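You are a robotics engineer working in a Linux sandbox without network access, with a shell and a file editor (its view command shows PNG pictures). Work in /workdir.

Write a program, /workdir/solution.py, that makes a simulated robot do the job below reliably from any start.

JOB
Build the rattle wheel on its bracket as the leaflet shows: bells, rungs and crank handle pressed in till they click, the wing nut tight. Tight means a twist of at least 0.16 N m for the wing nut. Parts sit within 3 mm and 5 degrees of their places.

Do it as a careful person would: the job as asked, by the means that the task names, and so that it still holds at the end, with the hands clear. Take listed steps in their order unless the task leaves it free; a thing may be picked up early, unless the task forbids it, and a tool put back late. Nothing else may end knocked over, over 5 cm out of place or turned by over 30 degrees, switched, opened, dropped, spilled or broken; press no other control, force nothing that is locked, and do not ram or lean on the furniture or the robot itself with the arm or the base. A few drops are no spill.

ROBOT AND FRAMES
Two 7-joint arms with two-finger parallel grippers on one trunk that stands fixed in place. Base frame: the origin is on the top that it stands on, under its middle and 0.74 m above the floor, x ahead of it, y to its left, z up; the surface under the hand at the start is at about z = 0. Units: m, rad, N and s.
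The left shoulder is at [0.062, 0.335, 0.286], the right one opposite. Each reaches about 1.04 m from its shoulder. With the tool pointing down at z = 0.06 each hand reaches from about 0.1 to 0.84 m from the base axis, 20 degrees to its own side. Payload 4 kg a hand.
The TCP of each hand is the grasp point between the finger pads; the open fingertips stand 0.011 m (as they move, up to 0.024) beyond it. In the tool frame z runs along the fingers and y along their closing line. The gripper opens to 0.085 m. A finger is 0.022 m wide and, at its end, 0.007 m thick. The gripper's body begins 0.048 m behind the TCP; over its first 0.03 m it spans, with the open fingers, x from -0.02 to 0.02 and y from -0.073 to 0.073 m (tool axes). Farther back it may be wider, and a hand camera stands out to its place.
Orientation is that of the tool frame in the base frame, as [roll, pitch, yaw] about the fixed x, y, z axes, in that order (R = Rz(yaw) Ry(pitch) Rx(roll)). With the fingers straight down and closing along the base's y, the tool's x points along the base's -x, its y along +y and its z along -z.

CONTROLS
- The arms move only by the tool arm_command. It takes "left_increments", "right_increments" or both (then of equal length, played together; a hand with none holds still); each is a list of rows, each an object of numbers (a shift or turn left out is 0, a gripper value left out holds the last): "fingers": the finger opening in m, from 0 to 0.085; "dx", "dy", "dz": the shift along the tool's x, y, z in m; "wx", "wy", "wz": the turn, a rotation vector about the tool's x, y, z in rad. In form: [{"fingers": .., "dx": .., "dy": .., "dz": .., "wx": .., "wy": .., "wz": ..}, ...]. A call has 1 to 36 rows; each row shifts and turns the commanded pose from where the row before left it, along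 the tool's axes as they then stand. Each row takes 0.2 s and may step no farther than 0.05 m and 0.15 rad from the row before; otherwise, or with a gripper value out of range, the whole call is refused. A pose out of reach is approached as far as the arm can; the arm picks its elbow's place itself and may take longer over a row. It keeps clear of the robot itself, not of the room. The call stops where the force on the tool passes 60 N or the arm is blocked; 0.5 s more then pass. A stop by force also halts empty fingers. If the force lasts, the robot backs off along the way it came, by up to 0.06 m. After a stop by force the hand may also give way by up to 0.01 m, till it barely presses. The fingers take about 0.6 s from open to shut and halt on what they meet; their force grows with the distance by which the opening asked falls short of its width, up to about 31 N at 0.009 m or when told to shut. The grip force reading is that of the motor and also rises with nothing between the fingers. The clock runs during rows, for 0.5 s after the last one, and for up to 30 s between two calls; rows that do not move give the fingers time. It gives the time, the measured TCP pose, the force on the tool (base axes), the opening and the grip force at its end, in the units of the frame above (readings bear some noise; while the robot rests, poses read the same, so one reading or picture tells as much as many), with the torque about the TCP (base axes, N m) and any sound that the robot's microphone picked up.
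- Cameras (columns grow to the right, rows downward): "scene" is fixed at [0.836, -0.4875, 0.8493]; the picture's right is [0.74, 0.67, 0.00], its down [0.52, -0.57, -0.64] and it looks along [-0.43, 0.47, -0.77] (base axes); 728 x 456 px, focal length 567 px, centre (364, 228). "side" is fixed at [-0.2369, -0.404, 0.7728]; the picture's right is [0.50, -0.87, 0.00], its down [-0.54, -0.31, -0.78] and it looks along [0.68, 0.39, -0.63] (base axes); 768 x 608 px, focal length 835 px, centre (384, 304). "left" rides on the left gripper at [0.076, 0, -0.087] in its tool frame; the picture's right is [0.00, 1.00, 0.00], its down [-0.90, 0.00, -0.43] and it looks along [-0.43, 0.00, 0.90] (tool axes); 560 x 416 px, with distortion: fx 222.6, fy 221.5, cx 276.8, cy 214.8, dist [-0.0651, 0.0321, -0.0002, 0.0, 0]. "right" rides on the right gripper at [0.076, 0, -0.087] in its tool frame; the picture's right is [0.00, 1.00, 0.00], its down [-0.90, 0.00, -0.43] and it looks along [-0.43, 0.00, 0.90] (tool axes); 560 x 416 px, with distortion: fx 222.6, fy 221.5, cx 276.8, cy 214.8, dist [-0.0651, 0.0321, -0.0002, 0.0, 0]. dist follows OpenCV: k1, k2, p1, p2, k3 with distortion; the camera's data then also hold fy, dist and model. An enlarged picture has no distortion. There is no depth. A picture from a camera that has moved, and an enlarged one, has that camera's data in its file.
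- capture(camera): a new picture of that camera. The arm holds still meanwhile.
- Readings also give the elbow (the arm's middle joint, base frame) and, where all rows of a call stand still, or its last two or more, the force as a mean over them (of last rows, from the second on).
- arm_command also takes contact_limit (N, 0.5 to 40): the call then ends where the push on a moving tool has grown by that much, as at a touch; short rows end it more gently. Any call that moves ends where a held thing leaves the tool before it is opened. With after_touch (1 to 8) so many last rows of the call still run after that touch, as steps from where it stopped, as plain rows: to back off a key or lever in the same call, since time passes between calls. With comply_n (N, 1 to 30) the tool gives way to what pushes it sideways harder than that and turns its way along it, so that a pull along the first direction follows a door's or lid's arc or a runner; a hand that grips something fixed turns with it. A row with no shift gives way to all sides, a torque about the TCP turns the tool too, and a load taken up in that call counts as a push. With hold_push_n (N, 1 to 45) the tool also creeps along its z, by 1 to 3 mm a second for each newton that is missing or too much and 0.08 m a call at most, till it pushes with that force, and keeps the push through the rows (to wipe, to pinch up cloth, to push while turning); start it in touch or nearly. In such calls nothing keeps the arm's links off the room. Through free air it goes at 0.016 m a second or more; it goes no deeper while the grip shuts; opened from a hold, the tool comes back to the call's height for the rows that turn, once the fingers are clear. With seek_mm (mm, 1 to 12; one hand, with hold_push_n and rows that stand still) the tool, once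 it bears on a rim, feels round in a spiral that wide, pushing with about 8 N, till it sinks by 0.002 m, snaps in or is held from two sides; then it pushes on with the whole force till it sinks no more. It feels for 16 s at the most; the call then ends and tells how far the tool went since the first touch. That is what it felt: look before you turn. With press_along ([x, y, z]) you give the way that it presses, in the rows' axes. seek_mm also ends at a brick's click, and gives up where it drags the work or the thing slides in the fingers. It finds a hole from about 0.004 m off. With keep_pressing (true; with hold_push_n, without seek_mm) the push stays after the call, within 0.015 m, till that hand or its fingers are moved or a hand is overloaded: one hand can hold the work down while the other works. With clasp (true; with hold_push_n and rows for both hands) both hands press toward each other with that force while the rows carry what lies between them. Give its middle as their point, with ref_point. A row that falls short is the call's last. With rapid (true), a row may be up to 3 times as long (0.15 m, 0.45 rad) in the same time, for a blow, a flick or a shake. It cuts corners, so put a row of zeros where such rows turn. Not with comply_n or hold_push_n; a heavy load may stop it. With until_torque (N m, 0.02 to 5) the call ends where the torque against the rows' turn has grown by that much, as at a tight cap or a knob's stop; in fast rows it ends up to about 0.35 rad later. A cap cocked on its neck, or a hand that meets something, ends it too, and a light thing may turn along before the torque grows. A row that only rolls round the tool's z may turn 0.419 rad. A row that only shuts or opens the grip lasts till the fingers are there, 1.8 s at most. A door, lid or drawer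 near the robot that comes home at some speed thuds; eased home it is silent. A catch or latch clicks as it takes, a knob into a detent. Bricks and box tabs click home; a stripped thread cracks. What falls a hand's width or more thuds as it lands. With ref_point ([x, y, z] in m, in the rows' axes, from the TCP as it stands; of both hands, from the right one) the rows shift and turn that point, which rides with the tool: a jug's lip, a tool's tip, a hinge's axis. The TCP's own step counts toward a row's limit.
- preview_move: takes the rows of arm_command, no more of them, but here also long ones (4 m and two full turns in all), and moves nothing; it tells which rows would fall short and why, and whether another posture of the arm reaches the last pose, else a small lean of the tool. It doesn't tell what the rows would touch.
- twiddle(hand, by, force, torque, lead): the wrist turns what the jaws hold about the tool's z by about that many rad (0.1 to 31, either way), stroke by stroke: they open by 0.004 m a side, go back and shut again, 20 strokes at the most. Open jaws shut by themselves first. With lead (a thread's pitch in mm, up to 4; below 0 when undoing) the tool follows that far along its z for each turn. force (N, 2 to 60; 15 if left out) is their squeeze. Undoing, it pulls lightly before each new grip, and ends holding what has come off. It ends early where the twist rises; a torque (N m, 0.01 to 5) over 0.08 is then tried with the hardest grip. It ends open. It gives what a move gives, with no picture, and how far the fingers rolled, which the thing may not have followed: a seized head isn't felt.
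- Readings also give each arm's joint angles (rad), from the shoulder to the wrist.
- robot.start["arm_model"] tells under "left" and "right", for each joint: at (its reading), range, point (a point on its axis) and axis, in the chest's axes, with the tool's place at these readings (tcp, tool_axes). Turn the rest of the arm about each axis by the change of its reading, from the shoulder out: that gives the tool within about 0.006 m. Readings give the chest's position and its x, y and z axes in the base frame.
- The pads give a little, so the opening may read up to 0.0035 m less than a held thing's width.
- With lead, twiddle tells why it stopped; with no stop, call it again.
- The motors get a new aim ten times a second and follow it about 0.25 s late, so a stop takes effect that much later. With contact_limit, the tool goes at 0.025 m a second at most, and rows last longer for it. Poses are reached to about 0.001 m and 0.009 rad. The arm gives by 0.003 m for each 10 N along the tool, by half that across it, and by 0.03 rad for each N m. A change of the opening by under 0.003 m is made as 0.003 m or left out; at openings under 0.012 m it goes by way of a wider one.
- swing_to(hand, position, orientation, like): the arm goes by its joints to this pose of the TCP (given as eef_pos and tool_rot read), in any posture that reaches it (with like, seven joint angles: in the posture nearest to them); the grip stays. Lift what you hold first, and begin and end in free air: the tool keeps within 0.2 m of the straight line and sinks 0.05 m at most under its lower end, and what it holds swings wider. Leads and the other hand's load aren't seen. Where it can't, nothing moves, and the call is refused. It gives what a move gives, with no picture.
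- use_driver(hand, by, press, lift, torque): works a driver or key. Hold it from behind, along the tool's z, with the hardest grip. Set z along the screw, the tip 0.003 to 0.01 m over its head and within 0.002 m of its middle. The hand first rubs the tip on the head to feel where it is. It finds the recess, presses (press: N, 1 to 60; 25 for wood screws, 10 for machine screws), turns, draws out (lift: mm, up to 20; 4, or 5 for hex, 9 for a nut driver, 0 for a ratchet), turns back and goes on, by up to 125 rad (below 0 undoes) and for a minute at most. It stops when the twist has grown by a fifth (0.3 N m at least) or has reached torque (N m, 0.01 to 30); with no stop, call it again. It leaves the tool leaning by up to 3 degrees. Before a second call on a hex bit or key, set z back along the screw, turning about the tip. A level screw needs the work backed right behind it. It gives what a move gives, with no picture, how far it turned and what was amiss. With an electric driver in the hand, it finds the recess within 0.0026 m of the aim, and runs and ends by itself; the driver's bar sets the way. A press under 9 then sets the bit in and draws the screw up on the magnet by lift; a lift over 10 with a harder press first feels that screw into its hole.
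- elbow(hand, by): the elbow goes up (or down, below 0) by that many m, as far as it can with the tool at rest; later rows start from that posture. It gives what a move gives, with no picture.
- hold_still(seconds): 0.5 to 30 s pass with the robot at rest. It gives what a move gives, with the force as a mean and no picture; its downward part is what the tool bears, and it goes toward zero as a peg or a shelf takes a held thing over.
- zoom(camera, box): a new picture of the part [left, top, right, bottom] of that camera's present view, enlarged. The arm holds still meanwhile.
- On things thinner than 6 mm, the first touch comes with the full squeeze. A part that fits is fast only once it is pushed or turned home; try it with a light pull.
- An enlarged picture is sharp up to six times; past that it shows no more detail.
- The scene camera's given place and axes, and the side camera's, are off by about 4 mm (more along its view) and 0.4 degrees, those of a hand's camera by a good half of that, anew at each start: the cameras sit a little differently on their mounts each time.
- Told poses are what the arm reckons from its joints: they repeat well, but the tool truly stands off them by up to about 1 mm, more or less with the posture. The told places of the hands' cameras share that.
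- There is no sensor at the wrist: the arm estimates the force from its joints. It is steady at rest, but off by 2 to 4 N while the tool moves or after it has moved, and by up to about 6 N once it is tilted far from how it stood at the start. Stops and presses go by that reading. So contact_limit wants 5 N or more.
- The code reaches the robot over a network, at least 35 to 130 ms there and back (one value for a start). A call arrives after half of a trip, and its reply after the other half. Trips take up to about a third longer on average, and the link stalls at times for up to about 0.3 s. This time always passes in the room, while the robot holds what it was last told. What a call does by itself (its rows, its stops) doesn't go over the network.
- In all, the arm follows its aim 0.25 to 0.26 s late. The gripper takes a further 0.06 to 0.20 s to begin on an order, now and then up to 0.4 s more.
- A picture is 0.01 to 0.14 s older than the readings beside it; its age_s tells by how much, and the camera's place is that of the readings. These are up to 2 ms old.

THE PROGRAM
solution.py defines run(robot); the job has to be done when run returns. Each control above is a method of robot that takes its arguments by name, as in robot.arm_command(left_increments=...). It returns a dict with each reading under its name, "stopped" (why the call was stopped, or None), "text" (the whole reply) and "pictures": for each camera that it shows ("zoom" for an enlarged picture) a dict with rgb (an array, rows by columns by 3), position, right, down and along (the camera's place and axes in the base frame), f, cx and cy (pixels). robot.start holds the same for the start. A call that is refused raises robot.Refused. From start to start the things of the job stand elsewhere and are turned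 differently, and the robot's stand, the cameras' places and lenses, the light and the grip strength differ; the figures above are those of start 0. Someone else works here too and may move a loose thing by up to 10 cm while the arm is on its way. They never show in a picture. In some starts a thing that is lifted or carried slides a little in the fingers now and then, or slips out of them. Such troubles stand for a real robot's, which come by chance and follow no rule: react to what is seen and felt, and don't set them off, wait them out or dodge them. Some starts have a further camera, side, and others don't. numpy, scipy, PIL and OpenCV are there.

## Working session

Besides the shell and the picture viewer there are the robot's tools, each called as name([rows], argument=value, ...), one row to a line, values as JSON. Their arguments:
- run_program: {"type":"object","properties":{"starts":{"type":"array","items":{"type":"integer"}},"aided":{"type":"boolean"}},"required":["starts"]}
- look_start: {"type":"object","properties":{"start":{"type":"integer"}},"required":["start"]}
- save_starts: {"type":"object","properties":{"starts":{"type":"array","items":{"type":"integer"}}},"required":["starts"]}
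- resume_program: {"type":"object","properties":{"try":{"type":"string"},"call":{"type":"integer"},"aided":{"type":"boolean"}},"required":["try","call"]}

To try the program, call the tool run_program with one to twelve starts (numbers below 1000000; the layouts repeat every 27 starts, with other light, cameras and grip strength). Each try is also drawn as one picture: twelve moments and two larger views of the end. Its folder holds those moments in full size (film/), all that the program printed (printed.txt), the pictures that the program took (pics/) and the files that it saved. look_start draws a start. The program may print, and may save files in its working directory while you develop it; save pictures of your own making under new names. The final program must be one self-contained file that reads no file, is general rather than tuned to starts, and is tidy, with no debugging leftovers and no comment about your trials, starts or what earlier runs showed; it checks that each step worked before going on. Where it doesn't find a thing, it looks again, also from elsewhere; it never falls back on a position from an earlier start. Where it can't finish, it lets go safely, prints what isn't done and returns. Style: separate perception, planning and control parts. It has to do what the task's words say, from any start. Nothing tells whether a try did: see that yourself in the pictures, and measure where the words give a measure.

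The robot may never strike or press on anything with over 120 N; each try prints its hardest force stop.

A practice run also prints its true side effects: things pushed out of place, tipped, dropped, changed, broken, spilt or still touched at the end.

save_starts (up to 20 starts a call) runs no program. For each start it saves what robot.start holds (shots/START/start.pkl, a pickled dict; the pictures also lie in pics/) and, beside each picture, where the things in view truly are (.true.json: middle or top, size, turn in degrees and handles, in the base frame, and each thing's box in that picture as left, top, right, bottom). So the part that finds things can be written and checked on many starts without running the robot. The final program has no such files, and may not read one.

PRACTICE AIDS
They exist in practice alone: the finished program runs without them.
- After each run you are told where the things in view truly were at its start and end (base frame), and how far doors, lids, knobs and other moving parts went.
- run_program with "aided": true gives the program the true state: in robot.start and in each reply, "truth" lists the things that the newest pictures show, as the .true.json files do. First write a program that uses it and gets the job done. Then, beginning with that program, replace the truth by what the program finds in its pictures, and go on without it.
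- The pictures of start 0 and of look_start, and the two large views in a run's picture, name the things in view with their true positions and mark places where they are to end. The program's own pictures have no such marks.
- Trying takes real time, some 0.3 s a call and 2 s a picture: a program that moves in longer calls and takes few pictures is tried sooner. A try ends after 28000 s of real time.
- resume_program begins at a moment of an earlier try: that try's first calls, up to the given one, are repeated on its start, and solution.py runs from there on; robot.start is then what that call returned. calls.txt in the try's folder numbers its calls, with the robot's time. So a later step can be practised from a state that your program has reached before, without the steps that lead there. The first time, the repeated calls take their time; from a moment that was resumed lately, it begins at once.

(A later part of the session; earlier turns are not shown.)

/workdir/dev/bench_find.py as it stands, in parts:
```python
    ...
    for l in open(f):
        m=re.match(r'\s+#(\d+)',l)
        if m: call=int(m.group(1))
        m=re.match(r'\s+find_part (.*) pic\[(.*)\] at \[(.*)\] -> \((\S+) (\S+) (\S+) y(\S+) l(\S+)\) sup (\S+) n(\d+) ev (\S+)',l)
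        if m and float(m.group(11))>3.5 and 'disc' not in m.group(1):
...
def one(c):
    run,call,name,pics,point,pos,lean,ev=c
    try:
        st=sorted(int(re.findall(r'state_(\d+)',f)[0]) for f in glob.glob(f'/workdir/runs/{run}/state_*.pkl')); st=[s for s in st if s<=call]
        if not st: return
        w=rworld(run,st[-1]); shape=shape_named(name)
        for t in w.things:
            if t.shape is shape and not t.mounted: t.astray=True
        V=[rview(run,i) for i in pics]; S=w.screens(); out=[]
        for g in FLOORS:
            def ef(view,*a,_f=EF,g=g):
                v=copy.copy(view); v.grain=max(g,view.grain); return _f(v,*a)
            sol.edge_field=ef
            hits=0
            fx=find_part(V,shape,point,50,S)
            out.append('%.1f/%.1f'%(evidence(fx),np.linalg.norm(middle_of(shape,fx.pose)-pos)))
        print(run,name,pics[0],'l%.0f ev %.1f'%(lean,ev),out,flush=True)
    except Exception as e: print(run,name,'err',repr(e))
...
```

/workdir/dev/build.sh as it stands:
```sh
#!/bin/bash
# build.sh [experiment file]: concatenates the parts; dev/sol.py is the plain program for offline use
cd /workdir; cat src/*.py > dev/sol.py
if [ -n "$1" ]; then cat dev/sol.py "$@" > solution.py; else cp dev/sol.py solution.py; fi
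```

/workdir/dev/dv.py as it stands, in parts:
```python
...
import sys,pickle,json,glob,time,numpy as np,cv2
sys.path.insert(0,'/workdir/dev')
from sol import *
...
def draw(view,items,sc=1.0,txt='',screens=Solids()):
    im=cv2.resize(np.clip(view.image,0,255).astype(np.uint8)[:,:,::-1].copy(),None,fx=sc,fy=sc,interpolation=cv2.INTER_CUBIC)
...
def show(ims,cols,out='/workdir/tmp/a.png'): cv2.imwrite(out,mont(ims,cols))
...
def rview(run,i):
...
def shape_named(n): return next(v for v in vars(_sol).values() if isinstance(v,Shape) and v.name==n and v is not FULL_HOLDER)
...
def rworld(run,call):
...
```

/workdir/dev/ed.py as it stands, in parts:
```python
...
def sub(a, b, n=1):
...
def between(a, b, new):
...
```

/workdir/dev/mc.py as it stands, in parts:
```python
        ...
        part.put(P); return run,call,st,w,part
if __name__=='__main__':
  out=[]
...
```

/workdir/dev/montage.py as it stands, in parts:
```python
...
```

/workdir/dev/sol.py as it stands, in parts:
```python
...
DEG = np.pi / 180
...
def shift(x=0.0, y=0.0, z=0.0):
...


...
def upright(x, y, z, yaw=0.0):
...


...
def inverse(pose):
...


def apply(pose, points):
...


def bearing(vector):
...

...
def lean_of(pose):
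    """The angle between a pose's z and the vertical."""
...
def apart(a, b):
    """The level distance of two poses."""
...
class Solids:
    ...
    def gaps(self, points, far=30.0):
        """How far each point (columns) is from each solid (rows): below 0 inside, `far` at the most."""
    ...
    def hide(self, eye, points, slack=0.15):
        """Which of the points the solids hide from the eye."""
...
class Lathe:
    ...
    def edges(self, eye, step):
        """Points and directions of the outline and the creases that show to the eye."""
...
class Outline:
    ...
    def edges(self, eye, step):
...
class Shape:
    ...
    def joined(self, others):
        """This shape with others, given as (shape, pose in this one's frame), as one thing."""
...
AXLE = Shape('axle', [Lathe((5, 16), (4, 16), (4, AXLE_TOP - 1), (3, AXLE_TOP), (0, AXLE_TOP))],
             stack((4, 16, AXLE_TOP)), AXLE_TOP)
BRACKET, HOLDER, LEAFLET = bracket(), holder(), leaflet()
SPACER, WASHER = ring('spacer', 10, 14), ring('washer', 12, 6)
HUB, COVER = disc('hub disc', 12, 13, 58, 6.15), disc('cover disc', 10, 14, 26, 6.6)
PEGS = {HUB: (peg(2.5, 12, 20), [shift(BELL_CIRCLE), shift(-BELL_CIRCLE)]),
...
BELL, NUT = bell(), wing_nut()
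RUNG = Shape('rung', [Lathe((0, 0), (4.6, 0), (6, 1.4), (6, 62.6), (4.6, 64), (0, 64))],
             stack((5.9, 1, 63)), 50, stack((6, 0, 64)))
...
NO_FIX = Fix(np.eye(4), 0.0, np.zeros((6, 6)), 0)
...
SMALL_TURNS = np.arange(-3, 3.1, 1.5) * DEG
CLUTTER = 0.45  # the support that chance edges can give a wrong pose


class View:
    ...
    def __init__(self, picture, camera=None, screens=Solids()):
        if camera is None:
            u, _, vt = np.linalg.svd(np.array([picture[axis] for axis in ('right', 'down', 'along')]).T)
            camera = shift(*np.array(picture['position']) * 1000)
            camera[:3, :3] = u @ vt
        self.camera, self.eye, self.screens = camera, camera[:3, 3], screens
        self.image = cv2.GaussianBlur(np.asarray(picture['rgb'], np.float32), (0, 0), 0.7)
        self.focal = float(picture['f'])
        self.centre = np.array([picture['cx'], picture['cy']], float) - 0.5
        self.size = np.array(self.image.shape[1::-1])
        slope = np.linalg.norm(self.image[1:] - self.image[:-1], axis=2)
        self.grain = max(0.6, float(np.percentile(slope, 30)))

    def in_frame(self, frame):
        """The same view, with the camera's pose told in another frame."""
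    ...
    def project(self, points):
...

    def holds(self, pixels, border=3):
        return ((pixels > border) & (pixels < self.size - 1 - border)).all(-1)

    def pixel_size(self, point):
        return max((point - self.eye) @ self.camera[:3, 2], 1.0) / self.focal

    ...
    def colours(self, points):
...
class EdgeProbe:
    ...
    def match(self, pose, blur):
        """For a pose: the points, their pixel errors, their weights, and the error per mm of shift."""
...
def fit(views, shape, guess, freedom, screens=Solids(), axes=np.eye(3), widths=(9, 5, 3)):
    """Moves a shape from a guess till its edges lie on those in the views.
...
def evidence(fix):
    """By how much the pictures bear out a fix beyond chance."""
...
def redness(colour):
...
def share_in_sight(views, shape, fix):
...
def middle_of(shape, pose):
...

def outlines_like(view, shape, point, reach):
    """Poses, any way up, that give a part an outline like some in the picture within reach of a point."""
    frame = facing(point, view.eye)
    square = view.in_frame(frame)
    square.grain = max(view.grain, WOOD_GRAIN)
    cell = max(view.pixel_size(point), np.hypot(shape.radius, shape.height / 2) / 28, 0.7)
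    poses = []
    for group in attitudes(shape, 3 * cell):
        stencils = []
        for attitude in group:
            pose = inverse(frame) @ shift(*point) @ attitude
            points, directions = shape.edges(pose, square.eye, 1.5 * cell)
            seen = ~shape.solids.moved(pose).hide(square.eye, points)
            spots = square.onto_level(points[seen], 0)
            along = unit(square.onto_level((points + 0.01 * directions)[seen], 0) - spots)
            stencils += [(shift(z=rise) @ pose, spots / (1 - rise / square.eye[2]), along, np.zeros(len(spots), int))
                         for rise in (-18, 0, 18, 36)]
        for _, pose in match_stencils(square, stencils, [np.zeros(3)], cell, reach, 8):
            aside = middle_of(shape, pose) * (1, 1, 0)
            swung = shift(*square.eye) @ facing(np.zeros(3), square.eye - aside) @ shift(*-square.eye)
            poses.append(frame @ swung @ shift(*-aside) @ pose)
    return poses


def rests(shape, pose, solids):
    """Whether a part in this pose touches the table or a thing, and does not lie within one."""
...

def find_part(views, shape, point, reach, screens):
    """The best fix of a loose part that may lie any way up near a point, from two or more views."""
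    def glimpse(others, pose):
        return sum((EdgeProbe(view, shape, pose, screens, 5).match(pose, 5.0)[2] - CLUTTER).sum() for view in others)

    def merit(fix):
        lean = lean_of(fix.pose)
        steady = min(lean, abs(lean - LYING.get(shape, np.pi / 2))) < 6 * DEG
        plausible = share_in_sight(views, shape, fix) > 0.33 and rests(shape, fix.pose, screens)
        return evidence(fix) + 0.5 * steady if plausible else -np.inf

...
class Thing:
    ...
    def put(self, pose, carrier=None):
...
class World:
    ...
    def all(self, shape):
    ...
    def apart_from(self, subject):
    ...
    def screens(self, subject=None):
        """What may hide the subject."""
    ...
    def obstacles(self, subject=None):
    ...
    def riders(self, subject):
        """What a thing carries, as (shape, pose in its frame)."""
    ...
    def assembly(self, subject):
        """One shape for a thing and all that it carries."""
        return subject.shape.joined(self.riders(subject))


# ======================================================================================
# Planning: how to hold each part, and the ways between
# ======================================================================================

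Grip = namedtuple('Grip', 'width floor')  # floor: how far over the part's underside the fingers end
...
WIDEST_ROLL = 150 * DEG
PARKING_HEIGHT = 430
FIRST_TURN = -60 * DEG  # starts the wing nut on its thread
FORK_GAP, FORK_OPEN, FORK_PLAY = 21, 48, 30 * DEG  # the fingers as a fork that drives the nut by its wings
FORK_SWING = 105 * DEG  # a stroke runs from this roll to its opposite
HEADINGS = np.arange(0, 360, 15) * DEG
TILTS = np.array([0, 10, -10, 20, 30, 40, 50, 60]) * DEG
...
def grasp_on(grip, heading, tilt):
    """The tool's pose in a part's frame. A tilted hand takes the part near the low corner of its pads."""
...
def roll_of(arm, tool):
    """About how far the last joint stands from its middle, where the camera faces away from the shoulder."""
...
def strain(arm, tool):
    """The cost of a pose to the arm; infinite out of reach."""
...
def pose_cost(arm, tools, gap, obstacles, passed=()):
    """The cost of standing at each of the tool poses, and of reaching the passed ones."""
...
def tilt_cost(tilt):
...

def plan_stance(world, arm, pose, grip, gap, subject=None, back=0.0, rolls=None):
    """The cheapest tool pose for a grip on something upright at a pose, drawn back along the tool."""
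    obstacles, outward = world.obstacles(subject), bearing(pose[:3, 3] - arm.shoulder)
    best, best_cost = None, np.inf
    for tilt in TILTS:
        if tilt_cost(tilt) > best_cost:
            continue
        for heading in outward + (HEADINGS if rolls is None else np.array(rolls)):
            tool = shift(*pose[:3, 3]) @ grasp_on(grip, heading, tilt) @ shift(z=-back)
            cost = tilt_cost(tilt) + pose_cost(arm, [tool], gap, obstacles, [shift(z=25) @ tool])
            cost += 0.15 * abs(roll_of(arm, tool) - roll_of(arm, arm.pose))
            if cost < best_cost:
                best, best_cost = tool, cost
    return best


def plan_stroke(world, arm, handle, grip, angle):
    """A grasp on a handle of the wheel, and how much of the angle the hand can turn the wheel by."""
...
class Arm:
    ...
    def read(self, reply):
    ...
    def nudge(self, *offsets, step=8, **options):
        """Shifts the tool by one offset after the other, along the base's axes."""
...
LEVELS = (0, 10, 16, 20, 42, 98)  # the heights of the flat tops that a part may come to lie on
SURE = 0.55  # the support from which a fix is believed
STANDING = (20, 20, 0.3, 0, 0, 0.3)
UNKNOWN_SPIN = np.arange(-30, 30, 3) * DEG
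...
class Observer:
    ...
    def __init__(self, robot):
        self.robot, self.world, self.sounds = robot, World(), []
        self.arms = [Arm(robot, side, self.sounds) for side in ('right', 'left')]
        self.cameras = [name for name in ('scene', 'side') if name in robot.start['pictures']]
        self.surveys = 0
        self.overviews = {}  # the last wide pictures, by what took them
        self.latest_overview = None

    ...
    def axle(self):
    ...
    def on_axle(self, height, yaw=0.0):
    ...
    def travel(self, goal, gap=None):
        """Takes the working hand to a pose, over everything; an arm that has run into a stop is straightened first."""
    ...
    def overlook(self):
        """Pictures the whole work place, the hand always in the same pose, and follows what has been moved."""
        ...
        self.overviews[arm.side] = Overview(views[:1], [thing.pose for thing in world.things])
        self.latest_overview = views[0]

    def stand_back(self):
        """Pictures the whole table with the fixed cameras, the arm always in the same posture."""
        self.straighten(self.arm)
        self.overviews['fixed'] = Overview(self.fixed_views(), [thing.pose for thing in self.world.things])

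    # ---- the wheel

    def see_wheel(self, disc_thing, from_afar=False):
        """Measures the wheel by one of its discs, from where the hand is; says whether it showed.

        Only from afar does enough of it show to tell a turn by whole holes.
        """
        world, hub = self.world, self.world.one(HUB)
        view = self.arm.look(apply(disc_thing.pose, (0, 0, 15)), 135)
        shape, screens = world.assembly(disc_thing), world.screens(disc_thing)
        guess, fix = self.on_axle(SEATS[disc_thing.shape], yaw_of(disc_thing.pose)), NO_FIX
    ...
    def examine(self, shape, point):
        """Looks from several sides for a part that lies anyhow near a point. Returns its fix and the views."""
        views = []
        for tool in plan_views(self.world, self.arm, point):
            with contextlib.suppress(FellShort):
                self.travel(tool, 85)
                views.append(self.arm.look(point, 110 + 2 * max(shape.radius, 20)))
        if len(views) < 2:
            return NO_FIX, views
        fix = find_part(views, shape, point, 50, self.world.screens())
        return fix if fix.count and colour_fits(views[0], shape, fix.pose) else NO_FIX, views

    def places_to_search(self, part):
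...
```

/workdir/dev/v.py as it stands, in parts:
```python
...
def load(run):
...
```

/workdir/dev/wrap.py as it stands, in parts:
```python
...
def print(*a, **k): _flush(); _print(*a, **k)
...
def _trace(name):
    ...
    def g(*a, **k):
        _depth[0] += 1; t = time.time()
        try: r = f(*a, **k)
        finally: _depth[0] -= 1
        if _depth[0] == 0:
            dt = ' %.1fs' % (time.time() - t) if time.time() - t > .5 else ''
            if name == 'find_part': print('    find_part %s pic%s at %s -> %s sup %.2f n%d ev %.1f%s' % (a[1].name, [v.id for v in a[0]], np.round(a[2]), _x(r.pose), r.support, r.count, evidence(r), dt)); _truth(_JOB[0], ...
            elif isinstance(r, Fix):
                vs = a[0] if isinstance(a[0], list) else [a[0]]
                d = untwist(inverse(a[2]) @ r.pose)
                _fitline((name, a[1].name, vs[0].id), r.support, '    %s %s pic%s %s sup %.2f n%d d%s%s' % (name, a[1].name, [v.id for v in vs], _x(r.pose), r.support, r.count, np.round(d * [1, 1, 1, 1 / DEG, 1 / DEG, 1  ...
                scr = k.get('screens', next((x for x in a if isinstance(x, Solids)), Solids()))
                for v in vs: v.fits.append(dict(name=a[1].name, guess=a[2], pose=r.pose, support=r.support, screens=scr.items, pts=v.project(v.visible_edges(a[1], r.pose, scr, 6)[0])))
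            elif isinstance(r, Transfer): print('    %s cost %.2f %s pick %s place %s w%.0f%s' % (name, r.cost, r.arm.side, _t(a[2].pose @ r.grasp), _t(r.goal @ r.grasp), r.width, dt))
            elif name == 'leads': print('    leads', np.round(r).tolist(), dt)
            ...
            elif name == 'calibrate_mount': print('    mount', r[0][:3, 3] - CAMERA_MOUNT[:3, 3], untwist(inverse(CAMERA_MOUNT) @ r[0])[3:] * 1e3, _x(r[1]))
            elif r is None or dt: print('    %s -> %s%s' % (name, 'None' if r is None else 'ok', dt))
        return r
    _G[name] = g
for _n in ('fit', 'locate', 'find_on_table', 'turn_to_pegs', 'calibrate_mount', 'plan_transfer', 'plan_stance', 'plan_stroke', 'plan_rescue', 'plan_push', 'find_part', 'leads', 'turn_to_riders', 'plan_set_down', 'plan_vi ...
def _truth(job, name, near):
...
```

```bash
cd /workdir; cat dev/ed.py; cat > tmp/e.py <<'E'
import sys; sys.path.insert(0,'/workdir/dev')
from ed import *
sub("""        self.grain = max(0.6, float(np.percentile(slope, 30)))
""","""        self.grain = max(0.6, float(np.percentile(slope, 30)))
        self.claimed = np.zeros(self.image.shape[:2], np.uint8)  # pixels whose edges belong to other things
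""")
sub("""    def holds(self, pixels, border=3):
        return ((pixels > border) & (pixels < self.size - 1 - border)).all(-1)
""","""    def holds(self, pixels, border=3):
        \"\"\"Which of the pixels lie in the picture, and are not claimed.\"\"\"
        columns, rows = np.moveaxis(np.clip(pixels + 0.5, 0, self.size - 1).astype(int), -1, 0)
        return ((pixels > border) & (pixels < self.size - 1 - border)).all(-1) & (self.claimed[rows, columns] == 0)
""")
sub("""def outlines_like(""","""def claim_edges(view, known, screens):
    \"\"\"Marks the edges of the known things (shape, pose) in a view, lest they be taken for those of a lost part.\"\"\"
    marks = np.zeros_like(view.claimed)
    for shape, pose in known:
        fix = fit([view], shape, pose, (3, 3, 1, 0, 0, 0.05), screens)
        points = shape.edges(fix.pose if fix.support > SURE else pose, view.eye, 0.7)[0]
        if pose[2, 3] < 4:
            points = np.vstack([points, points * (1, 1, 0)])
        points = points[view.holds(view.project(points))]
        columns, rows = np.round(view.project(points[~screens.hide(view.eye, points, 2.0)])).astype(int).T
        marks[rows, columns] = 1
    view.claimed = cv2.dilate(marks, cv2.getStructuringElement(cv2.MORPH_ELLIPSE, (7, 7)))


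def outlines_like(""")
sub("""SURE = 0.55  # the support from which a fix is believed
""","")
sub("""CLUTTER = 0.45  # the support that chance edges can give a wrong pose
""","""CLUTTER = 0.45  # the support that chance edges can give a wrong pose
SURE = 0.55  # the support from which a fix is believed
""")
sub("""        return subject.shape.joined(self.riders(subject))
""","""        return subject.shape.joined(self.riders(subject))

    def assemblies(self):
        \"\"\"All that is known to stand on the table or the axle, as (shape, pose).\"\"\"
        return [(self.assembly(thing), thing.pose) for thing in self.apart_from(None) if thing.carrier is None]
""")
sub("""            return NO_FIX, views
        fix = find_part(""","""            return NO_FIX, views
        for view in views:
            claim_edges(view, self.world.assemblies(), self.world.screens())
        fix = find_part(""")
E
python tmp/e.py; dev/build.sh
cat > dev/bench2.py <<'E'
"recorded find_part calls, with the truth: before/after"
import sys,re; sys.path.insert(0,'/workdir/dev')
from dv import *
import sol, os
from multiprocessing import Pool
def P(s): x=re.match(r'\((\S+) (\S+) (\S+) y(\S+) l(\S+)\)',s); return upright(*map(float,x.groups()[:3]),float(x.group(4))*DEG)
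def cases(pat):
    out=[]
    for f in sorted(glob.glob(f'/workdir/runs/{pat}/out.txt')):
        run=f.split('/')[-2]; call=0; last={}; L=open(f).read().split('\n')
        for i,l in enumerate(L):
            m=re.match(r'\s+#(\d+)',l)
            if m: call=int(m.group(1))
            if l.startswith('== done'): last={}
            m=re.match(r'\s+(?:locate|fit) (holder|hub disc|cover disc) pic\[\d+\] (\(.*?\)) sup (\S+)',l)
            if m and float(m.group(3))>0.65: last[m.group(1)]=P(m.group(2))
            m=re.match(r'\s+find_part (.*) pic\[(.*)\] at \[(.*)\] -> \((\S+) (\S+) (\S+) y(\S+) l(\S+)\) sup (\S+) n(\d+) ev (\S+)',l)
            if m and 'disc' not in m.group(1):
                t=re.match(r'\s+truth .*\[(.*)\] yaw (\S+) tilt (\S+)',L[i+1])
                out.append(dict(run=run,call=call,name=m.group(1),pics=[int(x) for x in m.group(2).split(',')],point=np.array(m.group(3).split(),float),
                    pos=np.array([float(m.group(i)) for i in (4,5,6)]),lean=float(m.group(8)),sup=float(m.group(9)),ev=float(m.group(11)),
                    truth=np.array(t.group(1).split(),float) if t else np.zeros(3),tilt=t and t.group(3),last=dict(last)))
    return out
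def setup(c):
    run=c['run']; st=sorted(int(re.findall(r'state_(\d+)',f)[0]) for f in glob.glob(f'/workdir/runs/{run}/state_*.pkl')); st=[s for s in st if s<=c['call']]
    if not st: return
    w=rworld(run,st[-1]); shape=shape_named(c['name'])
    loose=[t for t in w.all(shape) if not t.mounted]
    if not loose: return
    min(loose,key=lambda t:apart(t.pose,w.one(AXLE).pose)).astray=True
    for n,p in c['last'].items():
        t=w.one(shape_named(n))
        if n=='cover disc' and t.mounted: h=w.one(HUB); h.put(p@inverse(t.pose)@h.pose)
        elif not (n=='hub disc' and w.one(COVER).mounted): t.put(p)
    V=[rview(run,i) for i in c['pics']]
    for v in V: claim_edges(v,w.assemblies(),w.screens())
    return w,shape,V
def one(c):
    try:
        s=setup(c)
        if not s: return
        w,shape,V=s; t=time.time(); fx=find_part(V,shape,c['point'],50,w.screens())
        print(c['run'],c['name'],c['pics'][0],'near %.0f'%np.linalg.norm(c['truth']-c['point']),'tilt',c['tilt'],'was %.2f/%.1f'%(c['sup'],c['ev']),'now %.2f/%.1f'%(fx.support,evidence(fx)),'miss %.0f l%.0f'%(np.linalg.norm(middle_of(shape,fx.pose)-c['truth']),lean_of(fx.pose)/DEG),'%.0fs'%(time.time()-t),flush=True)
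    except Exception as e: print(c['run'],c['name'],'err',repr(e))
if __name__=='__main__':
    C=[c for i,c in enumerate(cases(sys.argv[1])) if eval(sys.argv[2])]; print(len(C))
    with Pool(2) as p: p.map(one,C,1)
E
cat > tmp/t.py <<'E'
import sys; sys.path.insert(0,'/workdir/dev')
from bench2 import *
ims=[]
for run,pic in (('046_start83',133),('046_start85',45)):
    c=[c for c in cases(run) if c['pics'][0]==pic][0]; t=time.time(); w,shape,V=setup(c); print(time.time()-t)
    for v in V:
        im=np.clip(v.image,0,255).astype(np.uint8)[:,:,::-1].copy(); im[v.claimed>0]=im[v.claimed>0]//2+np.array([0,100,0],np.uint8); ims.append(im)
show(ims,3)
E
python tmp/t.py
```

```text
import glob
def sub(a, b, n=1):
    hits = [p for p in sorted(glob.glob('/workdir/src/*.py')) if a in open(p).read()]
    assert len(hits) == 1, (hits, a)
    s = open(hits[0]).read()
    assert n == 0 or s.count(a) == 1, (s.count(a), a)
    open(hits[0], 'w').write(s.replace(a, b))
def between(a, b, new):
    "replaces from the start of a up to (not including) b"
    hits = [p for p in sorted(glob.glob('/workdir/src/*.py')) if a in open(p).read()]
    assert len(hits) == 1, (hits, a)
    s = open(hits[0]).read(); assert s.count(a) == 1, a
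    i = s.index(a); j = s.index(b, i + len(a)) if b else len(s)
    open(hits[0], 'w').write(s[:i] + new + s[j:])
0.3171660900115967
0.48308777809143066
```

View /workdir/tmp/a.png

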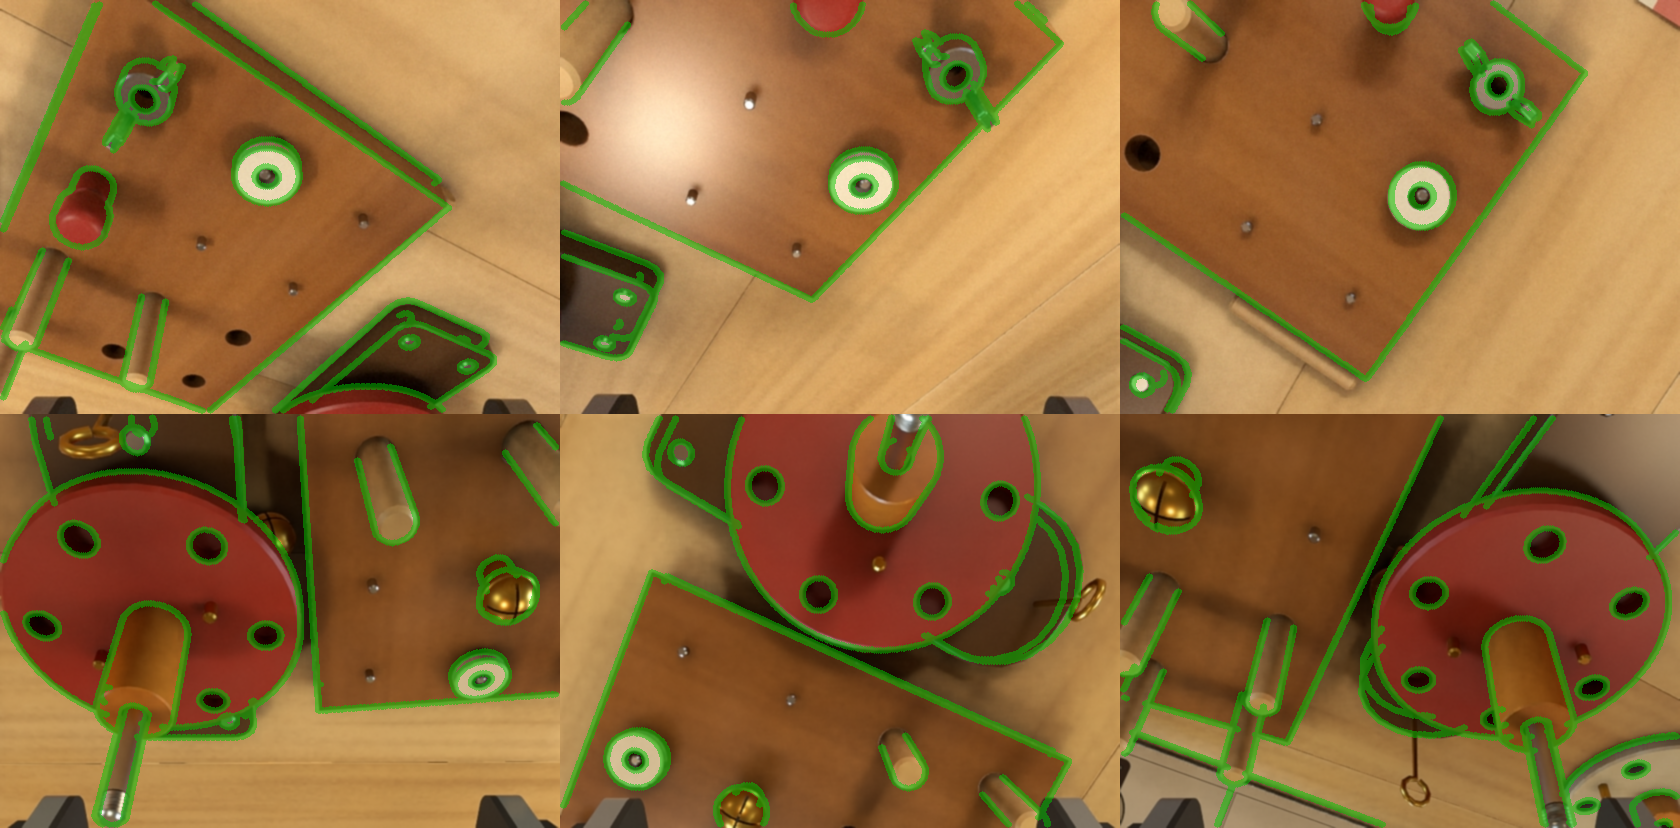

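```bash
cd /workdir; timeout 570 python dev/bench2.py '04[6]*' "c['ev']>1.9 or (np.linalg.norm(c['truth']-c['point'])<60 and c['tilt']!='0')" 2>&1 | sort | sed 's/046_start//' | head -70
```

```text
83 rung 105 near 85 tilt 0 was 0.62/2.8 now 0.59/2.2 miss 145 l88 9s
83 rung 127 near 59 tilt 0 was 0.63/2.9 now 0.42/-0.5 miss 45 l59 9s
83 rung 130 near 12 tilt 0 was 0.62/2.8 now 0.44/-0.1 miss 49 l43 10s
83 rung 192 near 34 tilt 90 was 0.53/1.2 now 0.42/-0.5 miss 90 l50 8s
83 rung 204 near 134 tilt 0 was 0.61/2.5 now 0.56/1.9 miss 154 l91 9s
83 rung 207 near 175 tilt 0 was 0.64/3.0 now 0.64/3.0 miss 214 l90 9s
83 rung 221 near 215 tilt 0 was 0.61/2.8 now 0.61/2.8 miss 247 l90 9s
83 rung 227 near 220 tilt 0 was 0.62/2.9 now 0.61/2.8 miss 264 l90 9s
83 rung 267 near 199 tilt 0 was 0.60/2.6 now 0.60/2.7 miss 231 l90 9s
83 rung 271 near 168 tilt 0 was 0.66/3.3 now 0.63/3.0 miss 220 l90 10s
83 rung 280 near 343 tilt 0 was 0.58/2.1 now 0.58/2.1 miss 339 l15 6s
83 rung 284 near 71 tilt 0 was 0.57/2.1 now 0.50/0.9 miss 103 l90 9s
83 rung 59 near 2 tilt 90 was 0.63/3.1 now 0.66/3.5 miss 1 l84 9s
83 rung 84 near 3 tilt 90 was 0.83/6.2 now 0.84/6.4 miss 1 l90 9s
83 rung 90 near 97 tilt 90 was 0.58/2.1 now 0.49/0.7 miss 162 l90 9s
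83 rung 93 near 53 tilt 90 was 0.53/1.4 now 0.70/3.7 miss 5 l89 7s
85 bell 45 near 42 tilt 77 was 0.36/-1.4 now 0.39/-0.6 miss 15 l76 13s
86 rung 50 near 15 tilt 0 was 0.97/8.0 now 0.97/7.9 miss 1 l0 9s
86 rung 67 near 34 tilt 44 was 0.95/9.9 now 0.96/9.2 miss 1 l44 8s
86 rung 70 near 1 tilt 44 was 0.91/8.4 now 0.91/7.5 miss 1 l44 9s
86 rung 80 near 1 tilt 0 was 0.84/6.3 now 0.84/6.3 miss 1 l0 9s
86 rung 94 near 23 tilt 0 was 0.96/8.2 now 0.95/8.0 miss 1 l0 9s
86 washer 142 near 8 tilt 0 was 0.91/7.2 now 0.91/7.1 miss 1 l3 4s
86 washer 151 near 10 tilt 0 was 0.87/6.0 now 0.90/6.1 miss 1 l3 4s
86 washer 166 near 41 tilt 0 was 0.62/2.2 now 0.87/4.2 miss 1 l5 4s
86 washer 169 near 13 tilt 0 was 0.85/6.2 now 0.85/6.0 miss 1 l3 4s
86 washer 175 near 41 tilt 0 was 0.81/4.4 now 0.84/4.3 miss 1 l4 4s
86 washer 178 near 1 tilt 0 was 0.86/6.6 now 0.85/6.2 miss 1 l5 4s
86 washer 184 near 1 tilt 0 was 0.85/6.5 now 0.85/6.3 miss 1 l4 4s
86 washer 192 near 1 tilt 0 was 0.82/6.0 now 0.82/5.8 miss 1 l3 4s
86 washer 204 near 150 tilt 0 was 0.66/2.3 now 0.41/-0.8 miss 157 l87 4s
86 washer 210 near 49 tilt 0 was 0.84/4.8 now 0.88/5.0 miss 1 l6 5s
86 washer 213 near 1 tilt 0 was 0.84/6.3 now 0.83/6.0 miss 1 l3 4s
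88 bell 52 near 6 tilt 0 was 0.75/4.6 now 0.76/4.6 miss 1 l1 13s
88 rung 101 near 27 tilt 0 was 0.89/8.8 now 0.91/8.9 miss 1 l0 9s
91 rung 63 near 60 tilt 0 was 0.96/9.1 now 0.96/9.0 miss 62 l90 8s
91 rung 73 near 1 tilt 0 was 0.88/6.9 now 0.88/6.9 miss 1 l0 9s
91 spacer 20 near 5 tilt 0 was 0.88/7.0 now 0.87/6.9 miss 1 l3 4s
91 wing nut 141 near 6 tilt 90 was 0.69/4.7 now 0.71/4.4 miss 1 l88 29s
91 wing nut 150 near 10 tilt 91 was 0.69/4.4 now 0.66/3.3 miss 1 l91 28s
91 wing nut 160 near 1 tilt 0 was 0.63/3.7 now 0.63/3.8 miss 1 l1 28s
41
```

```bash
cd /workdir; cat > tmp/t.py <<'E'
import sys; sys.path.insert(0,'/workdir/dev')
from bench2 import *
def f(pic):
    c=[c for c in cases('046_start83') if c['pics'][0]==pic][0]; w,shape,V=setup(c); fx=find_part(V,shape,c['point'],50,w.screens())
    return [draw(v,[(shape,fx.pose)],0.6,str(pic),w.screens()) for v in V[:2]]
with Pool(2) as p: ims=sum(p.map(f,(105,204,207,221,267,271,280,59)),[])
show(ims,4)
E
python tmp/t.py
```

```text
(no output)
```

View /workdir/tmp/a.png

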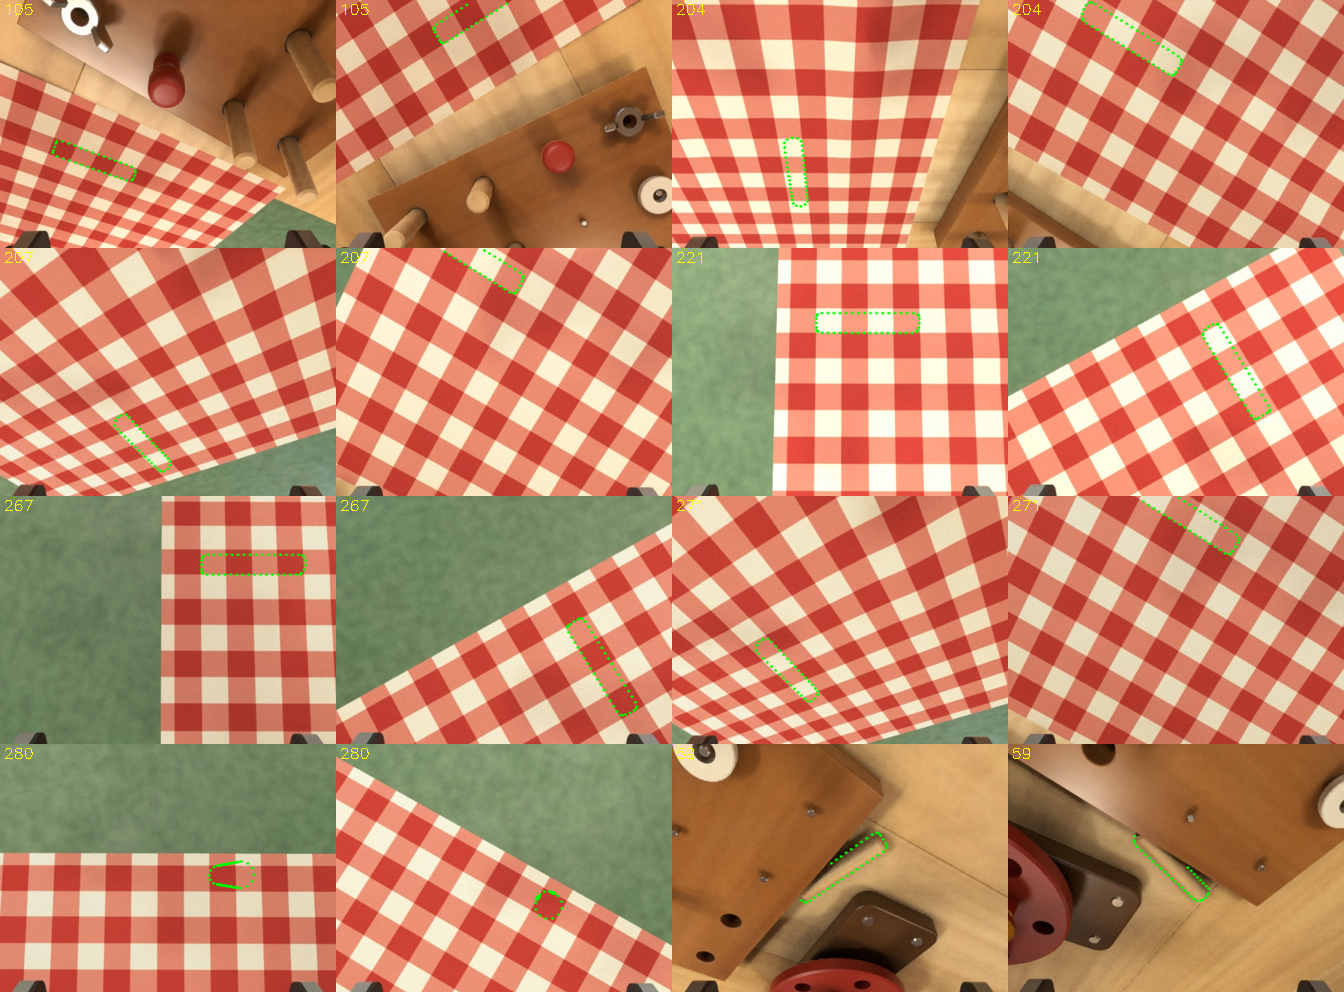

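```bash
cd /workdir; python - <<'E'
import json,glob
for f in glob.glob('/workdir/shots/4/pics/*scene.true.json'):
    for t in json.load(open(f))['things']:
        if not any(k in t['name'] for k in ('rung','bell')): print(t['name'],t.get('centre'),t.get('size'))
E
cat > tmp/e.py <<'E'
import sys; sys.path.insert(0,'/workdir/dev')
from ed import *
sub("""def find_part(views, shape, point, reach, screens):""","""def one_hue(views, shape, pose, screens):
    \"\"\"Whether a part shows the same hue all along, as the stripes of a pattern do not.\"\"\"
    axis = apply(pose, np.linspace((0, 0, 4), (0, 0, shape.height - 4), 20))
    spreads = [0.0]
    for view in views:
        seen = axis[view.holds(view.project(axis)) & ~(screens + view.screens).hide(view.eye, axis)]
        if len(seen) > 8:
            spreads.append(np.ptp(np.percentile(redness(view.colours(seen).T), (20, 80))))
    return max(spreads) < 0.12


def find_part(views, shape, point, reach, screens):""")
sub("""        plausible = share_in_sight(views, shape, fix) > 0.33 and rests(shape, fix.pose, screens)
""","""        plausible = (share_in_sight(views, shape, fix) > 0.33 and rests(shape, fix.pose, screens)
                     and (shape is not RUNG or one_hue(views, shape, fix.pose, screens)))
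""")
sub("""def plan_stance(world""","""def plan_room(world, point, within):
    \"\"\"The shift that takes the holder away from a point that is within a distance of it; or None.\"\"\"
    holder_thing = world.one(HOLDER)
    offset = apply(inverse(holder_thing.pose), point)[:2]
    beyond = np.abs(offset) - HOLDER.cloud.max(0)[:2]
    side = np.argmax(beyond)
    slide = -np.sign(offset[side]) * holder_thing.pose[:3, side] * HOLDER_PLAY
    free = world.obstacles(holder_thing).gaps(apply(holder_thing.pose, HOLDER.cloud) + slide).min() > 0
    return slide if free and 0 < beyond[side] < within else None


def plan_stance(world""")
sub("""PARKING_HEIGHT = 430
""","""PARKING_HEIGHT = 430
HOLDER_PLAY = 36  # how far the holder may be drawn aside to get at a fallen part
""")
sub("""    # ---- the wheel

    def see_wheel""","""    def make_room(self, point, within):
        \"\"\"Draws the holder a little away from a point that it is near to, once at most; says whether it did.\"\"\"
        arm, holder_thing = self.arm, self.world.one(HOLDER)
        slide = None if self.holder_drawn else plan_room(self.world, point, within)
        if slide is None:
            return False
        tool = plan_stance(self.world, arm, holder_thing.pose, Grip(0, HOLDER.level + 4), 0)
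        if tool is None:
            return False
        self.holder_drawn = True
        self.travel(shift(z=6) @ tool, 0)
        arm.nudge((0, 0, -14), step=4, contact_limit=8)
        arm.nudge((0, 0, -2), (0, 0, 0), slide, (0, 0, 0), (0, 0, 15), step=6)
        holder_thing.put(shift(*slide) @ holder_thing.pose)
        self.overlook()
        return True

    # ---- the wheel

    def see_wheel""")
sub("""        self.surveys = 0
""","""        self.surveys, self.holder_drawn = 0, False
""")
E
python tmp/e.py
cat > tmp/x.py <<'E'
RESUME, AT = ('046_start85', 70), 90
CAP = 160
def experiment(job):
    job.world.one(HUB).put(job.on_axle(30, 26.5 * DEG))
    t = min(job.world.all(BELL), key=lambda t: apart(t.pose, job.axle)); t.put(shift(652, -25, 110)); t.astray = True
    job.overlook()
    print(job.make_room(job.axle[:3, 3], 110))
    job.examine(BELL, np.array([652., -25, 10]))
    job.examine(BELL, np.array([660., -45, 10]))
E
dev/build.sh tmp/x.py dev/wrap.py; ls runs | tail -3; head -c 600 runs/046_start85/calls.txt; sed -n '88,92p' runs/046_start85/calls.txt | cut -c1-150
```

```text
axle spacer [0.608, 0.027, 0.027] [0.02, 0.019, 0.014]
hub disc [0.808, 0.091, 0.029] [0.116, 0.116, 0.058]
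cover disc [0.883, -0.093, 0.013] [0.115, 0.116, 0.026]
nylon washer [0.558, 0.022, 0.029] [0.024, 0.023, 0.006]
crank handle [0.513, -0.033, 0.035] [0.019, 0.019, 0.03]
wing nut [0.508, 0.017, 0.03] [0.038, 0.017, 0.019]
rattle wheel leaflet [0.684, -0.314, 0.133] [0.42, 0.193, 0.265]
parts holder [0.565, -0.053, 0.016] [0.15, 0.2, 0.032]
047_start68
048_start68
049_start68
1 6.1 s arm_command
2 8.5 s arm_command
3 9.3 s arm_command
4 12.8 s arm_command
5 13.6 s arm_command
6 17.1 s arm_command
7 17.2 s capture
8 21.3 s arm_command
9 21.4 s zoom
10 25.6 s arm_command
11 29.7 s arm_command
12 29.8 s zoom
13 33.9 s arm_command
14 65.0 s arm_command
15 66.0 s arm_command
16 67.7 s swing_to
17 67.8 s capture
18 71.7 s arm_command
19 71.8 s zoom
20 75.1 s arm_command
21 75.2 s zoom
22 78.2 s arm_command
23 78.3 s zoom
24 81.6 s arm_command
25 81.7 s zoom
26 85.1 s arm_command
27 85.2 s zoom
28 90.0 s arm_command
29 90.1 s zoom
30 91.9 s arm_command
31 92.0 s zoom
32 988 183.1 s arm_command
89 183.9 s arm_command
90 186.3 s arm_command
91 189.6 s arm_command
92 189.7 s zoom
```

resume_program(try="046_start85", call=90, aided=true)

```text
start 85: the program ran to its end; ended at 241 s after 16 calls; force stops 0; side effects: none; picture: runs/050_start85/film.png
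truly, at the start (base frame, m): axle spacer middle [0.608, 0.027, 0.027], turned 96.0 degrees; hub disc middle [0.808, 0.091, 0.029], turned -88.0 degrees; cover disc middle [0.883, -0.093, 0.013], turned 153.0 degrees; nylon washer middle [0.558, 0.022, 0.029], turned 96.0 degrees; spool rung middle [0.617, -0.073, 0.037], turned 96.0 degrees; spool rung middle [0.622, -0.123, 0.037], turned 96.0 degrees; spool rung middle [0.568, -0.078, 0.037], turned 96.0 degrees; spool rung middle [0.572, -0.128, 0.037], turned 96.0 degrees; spool rung middle [0.518, -0.083, 0.037], turned 96.0 degrees; spool rung middle [0.523, -0.133, 0.037], turned 96.0 degrees; brass bell middle [0.612, -0.023, 0.034], turned 96.0 degrees; brass bell middle [0.563, -0.028, 0.034], turned 96.0 degrees; crank handle middle [0.513, -0.033, 0.035], turned 96.0 degrees; wing nut middle [0.508, 0.017, 0.03], turned -94.0 degrees; checked napkin middle [0.29, 0.08, 0.001], its own corners [[0.439, 0.23, 0.002], [0.14, 0.23, 0.0], [0.14, -0.07, 0.0], [0.44, -0.07, 0.0]], 100% lying open
truly, at the end (base frame, m): axle spacer middle [0.7, -0.015, 0.023], turned 46.0 degrees; hub disc middle [0.7, -0.015, 0.059], turned 176.0 degrees; cover disc middle [0.883, -0.093, 0.013], turned 153.0 degrees; nylon washer middle [0.558, 0.022, 0.029], turned 96.0 degrees; spool rung middle [0.617, -0.073, 0.037], turned 96.0 degrees; spool rung middle [0.622, -0.123, 0.037], turned 96.0 degrees; spool rung middle [0.567, -0.078, 0.037], turned 96.0 degrees; spool rung middle [0.572, -0.128, 0.037], turned 96.0 degrees; spool rung middle [0.518, -0.083, 0.037], turned 96.0 degrees; spool rung middle [0.523, -0.133, 0.037], turned 96.0 degrees; brass bell middle [0.654, -0.033, 0.009], turned 6.0 degrees;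 brass bell middle [0.563, -0.028, 0.034], turned 96.0 degrees; crank handle middle [0.513, -0.033, 0.035], turned 96.0 degrees; wing nut middle [0.508, 0.017, 0.03], turned -94.0 degrees; parts holder middle [0.565, -0.053, 0.016], turned -174.0 degrees; rattle wheel leaflet middle [0.684, -0.314, 0.133], turned 175.0 degrees
False

[]
```

```bash
cd /workdir; W=150 dev/lg 050_start85 0 | head -40; python - <<'E'
import sys; sys.path.insert(0,'/workdir/dev')
from dv import *
w=rworld('046_start85',70); h=w.one(HOLDER); p=w.one(AXLE).pose[:3,3]
print(apply(inverse(h.pose),p),plan_room(w,p,110))
g=w.obstacles(h).gaps(apply(h.pose,HOLDER.cloud)).min(1); print(g)
E
```

```text
  #91 190s r (647.5 -84.0 235.9 h105 t12.2) n13  F[0.3, 0.5, 1.0] Tz-0.06 g85.3 q7 1.53  
      true wheel hub 206
    locate holder pic[1] (567.1 -52.4 -1.0 y-174.3 l0.0) sup 0.84 n356 d[-0.4 -0.4  0.   0.   0.   0.1]
    locate cover disc pic[1] (886.1 -93.1 0.0 y3.1 l0.0) sup 0.92 n120 d[ 2.1 -1.4  0.   0.   0.  -0.1]
    fit hub disc pic[2] (701.8 -14.8 30.1 y26.5 l0.0) sup 0.96 n571 d[ 1.1  0.2  1.2  0.   0.  -0. ]
    plan_stance -> None
False
  #94 198s r (639.0 -47.0 123.1 h-120 t-21.8) n34  F[1.4, -1.1, 0.9] Tz0.15 g85.3 q7 -1.84  
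  #96 206s r (639.7 -3.6 123.4 h120 t-22.4) n33  F[0.7, -1.0, -1.2] Tz0.02 g85.3 q7 1.43  
  #98 208s r (626.9 -24.4 124.2 h-180 t-22.0) n9  F[1.0, -0.1, -1.1] Tz0.05 g85.3 q7 2.32  
    fit holder pic[3] (566.5 -52.6 -1.0 y-174.3 l0.0) sup 0.94 n303 d[ 0.1 -0.2 -0.1  0.   0.   0.1]
    fit spacer pic[3] (700.9 -15.5 14.9 y150.0 l0.0) sup 0.00 n0 d[0. 0. 0. 0. 0. 0.]
    fit bracket pic[3] (701.2 -15.3 -0.7 y-89.5 l0.0) sup 0.79 n152 d[-0.1 -1.9  0.1  0.   0.   0.5]
    fit axle pic[3] (700.9 -15.5 -1.1 y-89.9 l0.0) sup 0.00 n0 d[0. 0. 0. 0. 0. 0.]
    fit hub disc pic[3] (701.7 -15.0 29.5 y26.5 l0.0) sup 0.94 n194 d[-0.1 -0.1 -0.6  0.   0.  -0. ]
    fit cover disc pic[3] (884.0 -91.8 0.0 y3.2 l0.0) sup 0.00 n0 d[0. 0. 0. 0. 0. 0.]
    fit leaflet pic[3] (682.4 -309.5 0.0 y175.6 l0.0) sup 0.00 n0 d[0. 0. 0. 0. 0. 0.]
    fit holder pic[4] (566.4 -53.5 -1.2 y-174.4 l0.0) sup 0.92 n283 d[ 0.3  0.7 -0.2  0.   0.   0. ]
    fit spacer pic[4] (700.9 -15.5 14.9 y150.0 l0.0) sup 0.00 n0 d[0. 0. 0. 0. 0. 0.]
    fit bracket pic[4] (701.0 -16.4 -2.2 y-91.0 l0.0) sup 0.81 n97 d[ 1.  -2.  -1.4  0.   0.  -1.1]
    fit axle pic[4] (700.9 -15.5 -1.1 y-89.9 l0.0) sup 0.00 n0 d[0. 0. 0. 0. 0. 0.]
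    fit hub disc pic[4] (701.8 -16.8 28.5 y26.5 l0.0) sup 0.94 n134 d[-0.8 -1.8 -1.6  0.   0.  -0. ]
    fit cover disc pic[4] (884.0 -91.8 0.0 y3.2 l0.0) sup 0.00 n0 d[0. 0. 0. 0. 0. 0.]
    fit leaflet pic[4] (682.4 -309.5 0.0 y175.6 l0.0) sup 0.00 n0 d[0. 0. 0. 0. 0. 0.]
    fit holder pic[5] (566.8 -52.8 -0.4 y-174.3 l0.0) sup 0.95 n358 d[-0.2 -0.   0.6  0.   0.   0.1]
    fit spacer pic[5] (700.9 -15.5 14.9 y150.0 l0.0) sup 0.00 n0 d[0. 0. 0. 0. 0. 0.]
    fit bracket pic[5] (701.3 -15.1 -0.0 y-90.1 l0.0) sup 0.77 n200 d[-0.3 -1.8  0.8  0.   0.  -0.2]
    fit axle pic[5] (700.9 -15.5 -1.1 y-89.9 l0.0) sup 0.00 n0 d[0. 0. 0. 0. 0. 0.]
    fit hub disc pic[5] (702.2 -14.8 29.5 y26.5 l0.0) sup 0.95 n172 d[ 0.4 -0.2 -0.6  0.   0.  -0. ]
    fit cover disc pic[5] (884.0 -91.8 0.0 y3.2 l0.0) sup 0.00 n0 d[0. 0. 0. 0. 0. 0.]
    fit leaflet pic[5] (682.4 -309.5 0.0 y175.6 l0.0) sup 0.00 n0 d[0. 0. 0. 0. 0. 0.]
    find_part bell pic[3, 4, 5] at [652. -25.  10.] -> (654.5 -20.1 5.7 y-88.8 l76.0) sup 0.78 n102 ev 3.3 11.9s
      truth brass bell [654. -33.   9.] yaw 6.0 tilt 77
  #100 229s r (646.8 -65.3 125.3 h-108 t-22.1) n36  F[0.6, -0.3, 0.1] Tz0.11 g85.3 q7 -1.61  
  #101 230s r (647.4 -67.1 123.8 h-120 t-22.2) n3  F[1.5, -1.0, 0.6] Tz0.16 g85.3 q7 -1.78  
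  #103 232s r (659.6 -70.9 122.7 h-90 t-21.7) n5  F[0.8, 0.2, 1.2] Tz0.05 g85.3 q7 -1.40  
  #105 240s r (634.9 -44.4 124.1 h-180 t-22.3) n36  F[1.3, -1.3, -1.8] Tz0.08 g85.3 q7 2.37  
    fit holder pic[6] (566.6 -53.1 -0.4 y-174.4 l0.0) sup 0.95 n402 d[ 0.1  0.2  0.5  0.   0.  -0. ]
    fit spacer pic[6] (700.9 -15.5 14.9 y150.0 l0.0) sup 0.00 n0 d[0. 0. 0. 0. 0. 0.]
    fit bracket pic[6] (702.2 -15.7 -0.4 y-90.0 l0.0) sup 0.73 n150 d[ 0.2 -0.8  0.4  0.   0.  -0.1]
[-137.26  -24.01   -0.11] [-35.83  -3.51   0.  ]
[30.   20.39 30.   30.   11.93 30.   30.   30.   30.   30.  ]
```

```bash
cd /workdir; sed -i "s/'plan_views', 'come_to_rest')/'plan_views', 'come_to_rest', 'plan_room', 'claim_edges')/; s/elif r is None or dt: print/elif (r is None and name != 'claim_edges') or dt: print/" dev/wrap.py
cat > tmp/e.py <<'E'
import sys; sys.path.insert(0,'/workdir/dev')
from ed import *
between("def plan_room(","def plan_stroke(",'''def plan_stance(world, arm, pose, grip, gap, subject=None, back=0.0, rolls=None):
    """The cheapest tool pose for a grip on something upright at a pose, drawn back along the tool."""
    obstacles, outward = world.obstacles(subject), bearing(pose[:3, 3] - arm.shoulder)
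    best, best_cost = None, np.inf
    for tilt in TILTS:
        if tilt_cost(tilt) > best_cost:
            continue
        for heading in outward + (HEADINGS if rolls is None else np.array(rolls)):
            tool = shift(*pose[:3, 3]) @ grasp_on(grip, heading, tilt) @ shift(z=-back)
            cost = tilt_cost(tilt) + pose_cost(arm, [tool], gap, obstacles, [shift(z=25) @ tool])
            cost += 0.15 * abs(roll_of(arm, tool) - roll_of(arm, arm.pose))
            if cost < best_cost:
                best, best_cost = tool, cost
    return best


def plan_room(world, arm, point, within):
    """How the fingertips can draw the holder away from a point that it is near to: (tool pose, shift), or None."""
    holder_thing = world.one(HOLDER)
    offset = apply(inverse(holder_thing.pose), point)[:2]
    beyond = np.abs(offset) - HOLDER.cloud.max(0)[:2]
    side = np.argmax(beyond)
    slide = -np.sign(offset[side]) * holder_thing.pose[:3, side] * HOLDER_PLAY
    blocked = world.obstacles(holder_thing).gaps(apply(holder_thing.pose, HOLDER.cloud) + slide).min() < 0
    if 0 < beyond[side] < within and not blocked:
        for spot in ((25, -6), (-25, -6), (25, -50), (-25, -50)):
            tool = plan_stance(world, arm, holder_thing.pose @ shift(*spot), Grip(0, HOLDER.level + 4), 0)
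            if tool is not None and np.isfinite(strain(arm, shift(*slide) @ tool)):
                return tool, slide
    return None


''')
between("        slide = None if self.holder_drawn","        self.holder_drawn = True",'''        plan = None if self.holder_drawn else plan_room(self.world, arm, point, within)
        if plan is None:
            return False
        tool, slide = plan
''')
E
python tmp/e.py; sed -i 's/    job.examine(BELL, np.array(\[660.*//' tmp/x.py; dev/build.sh tmp/x.py dev/wrap.py
```

```text
(no output)
```

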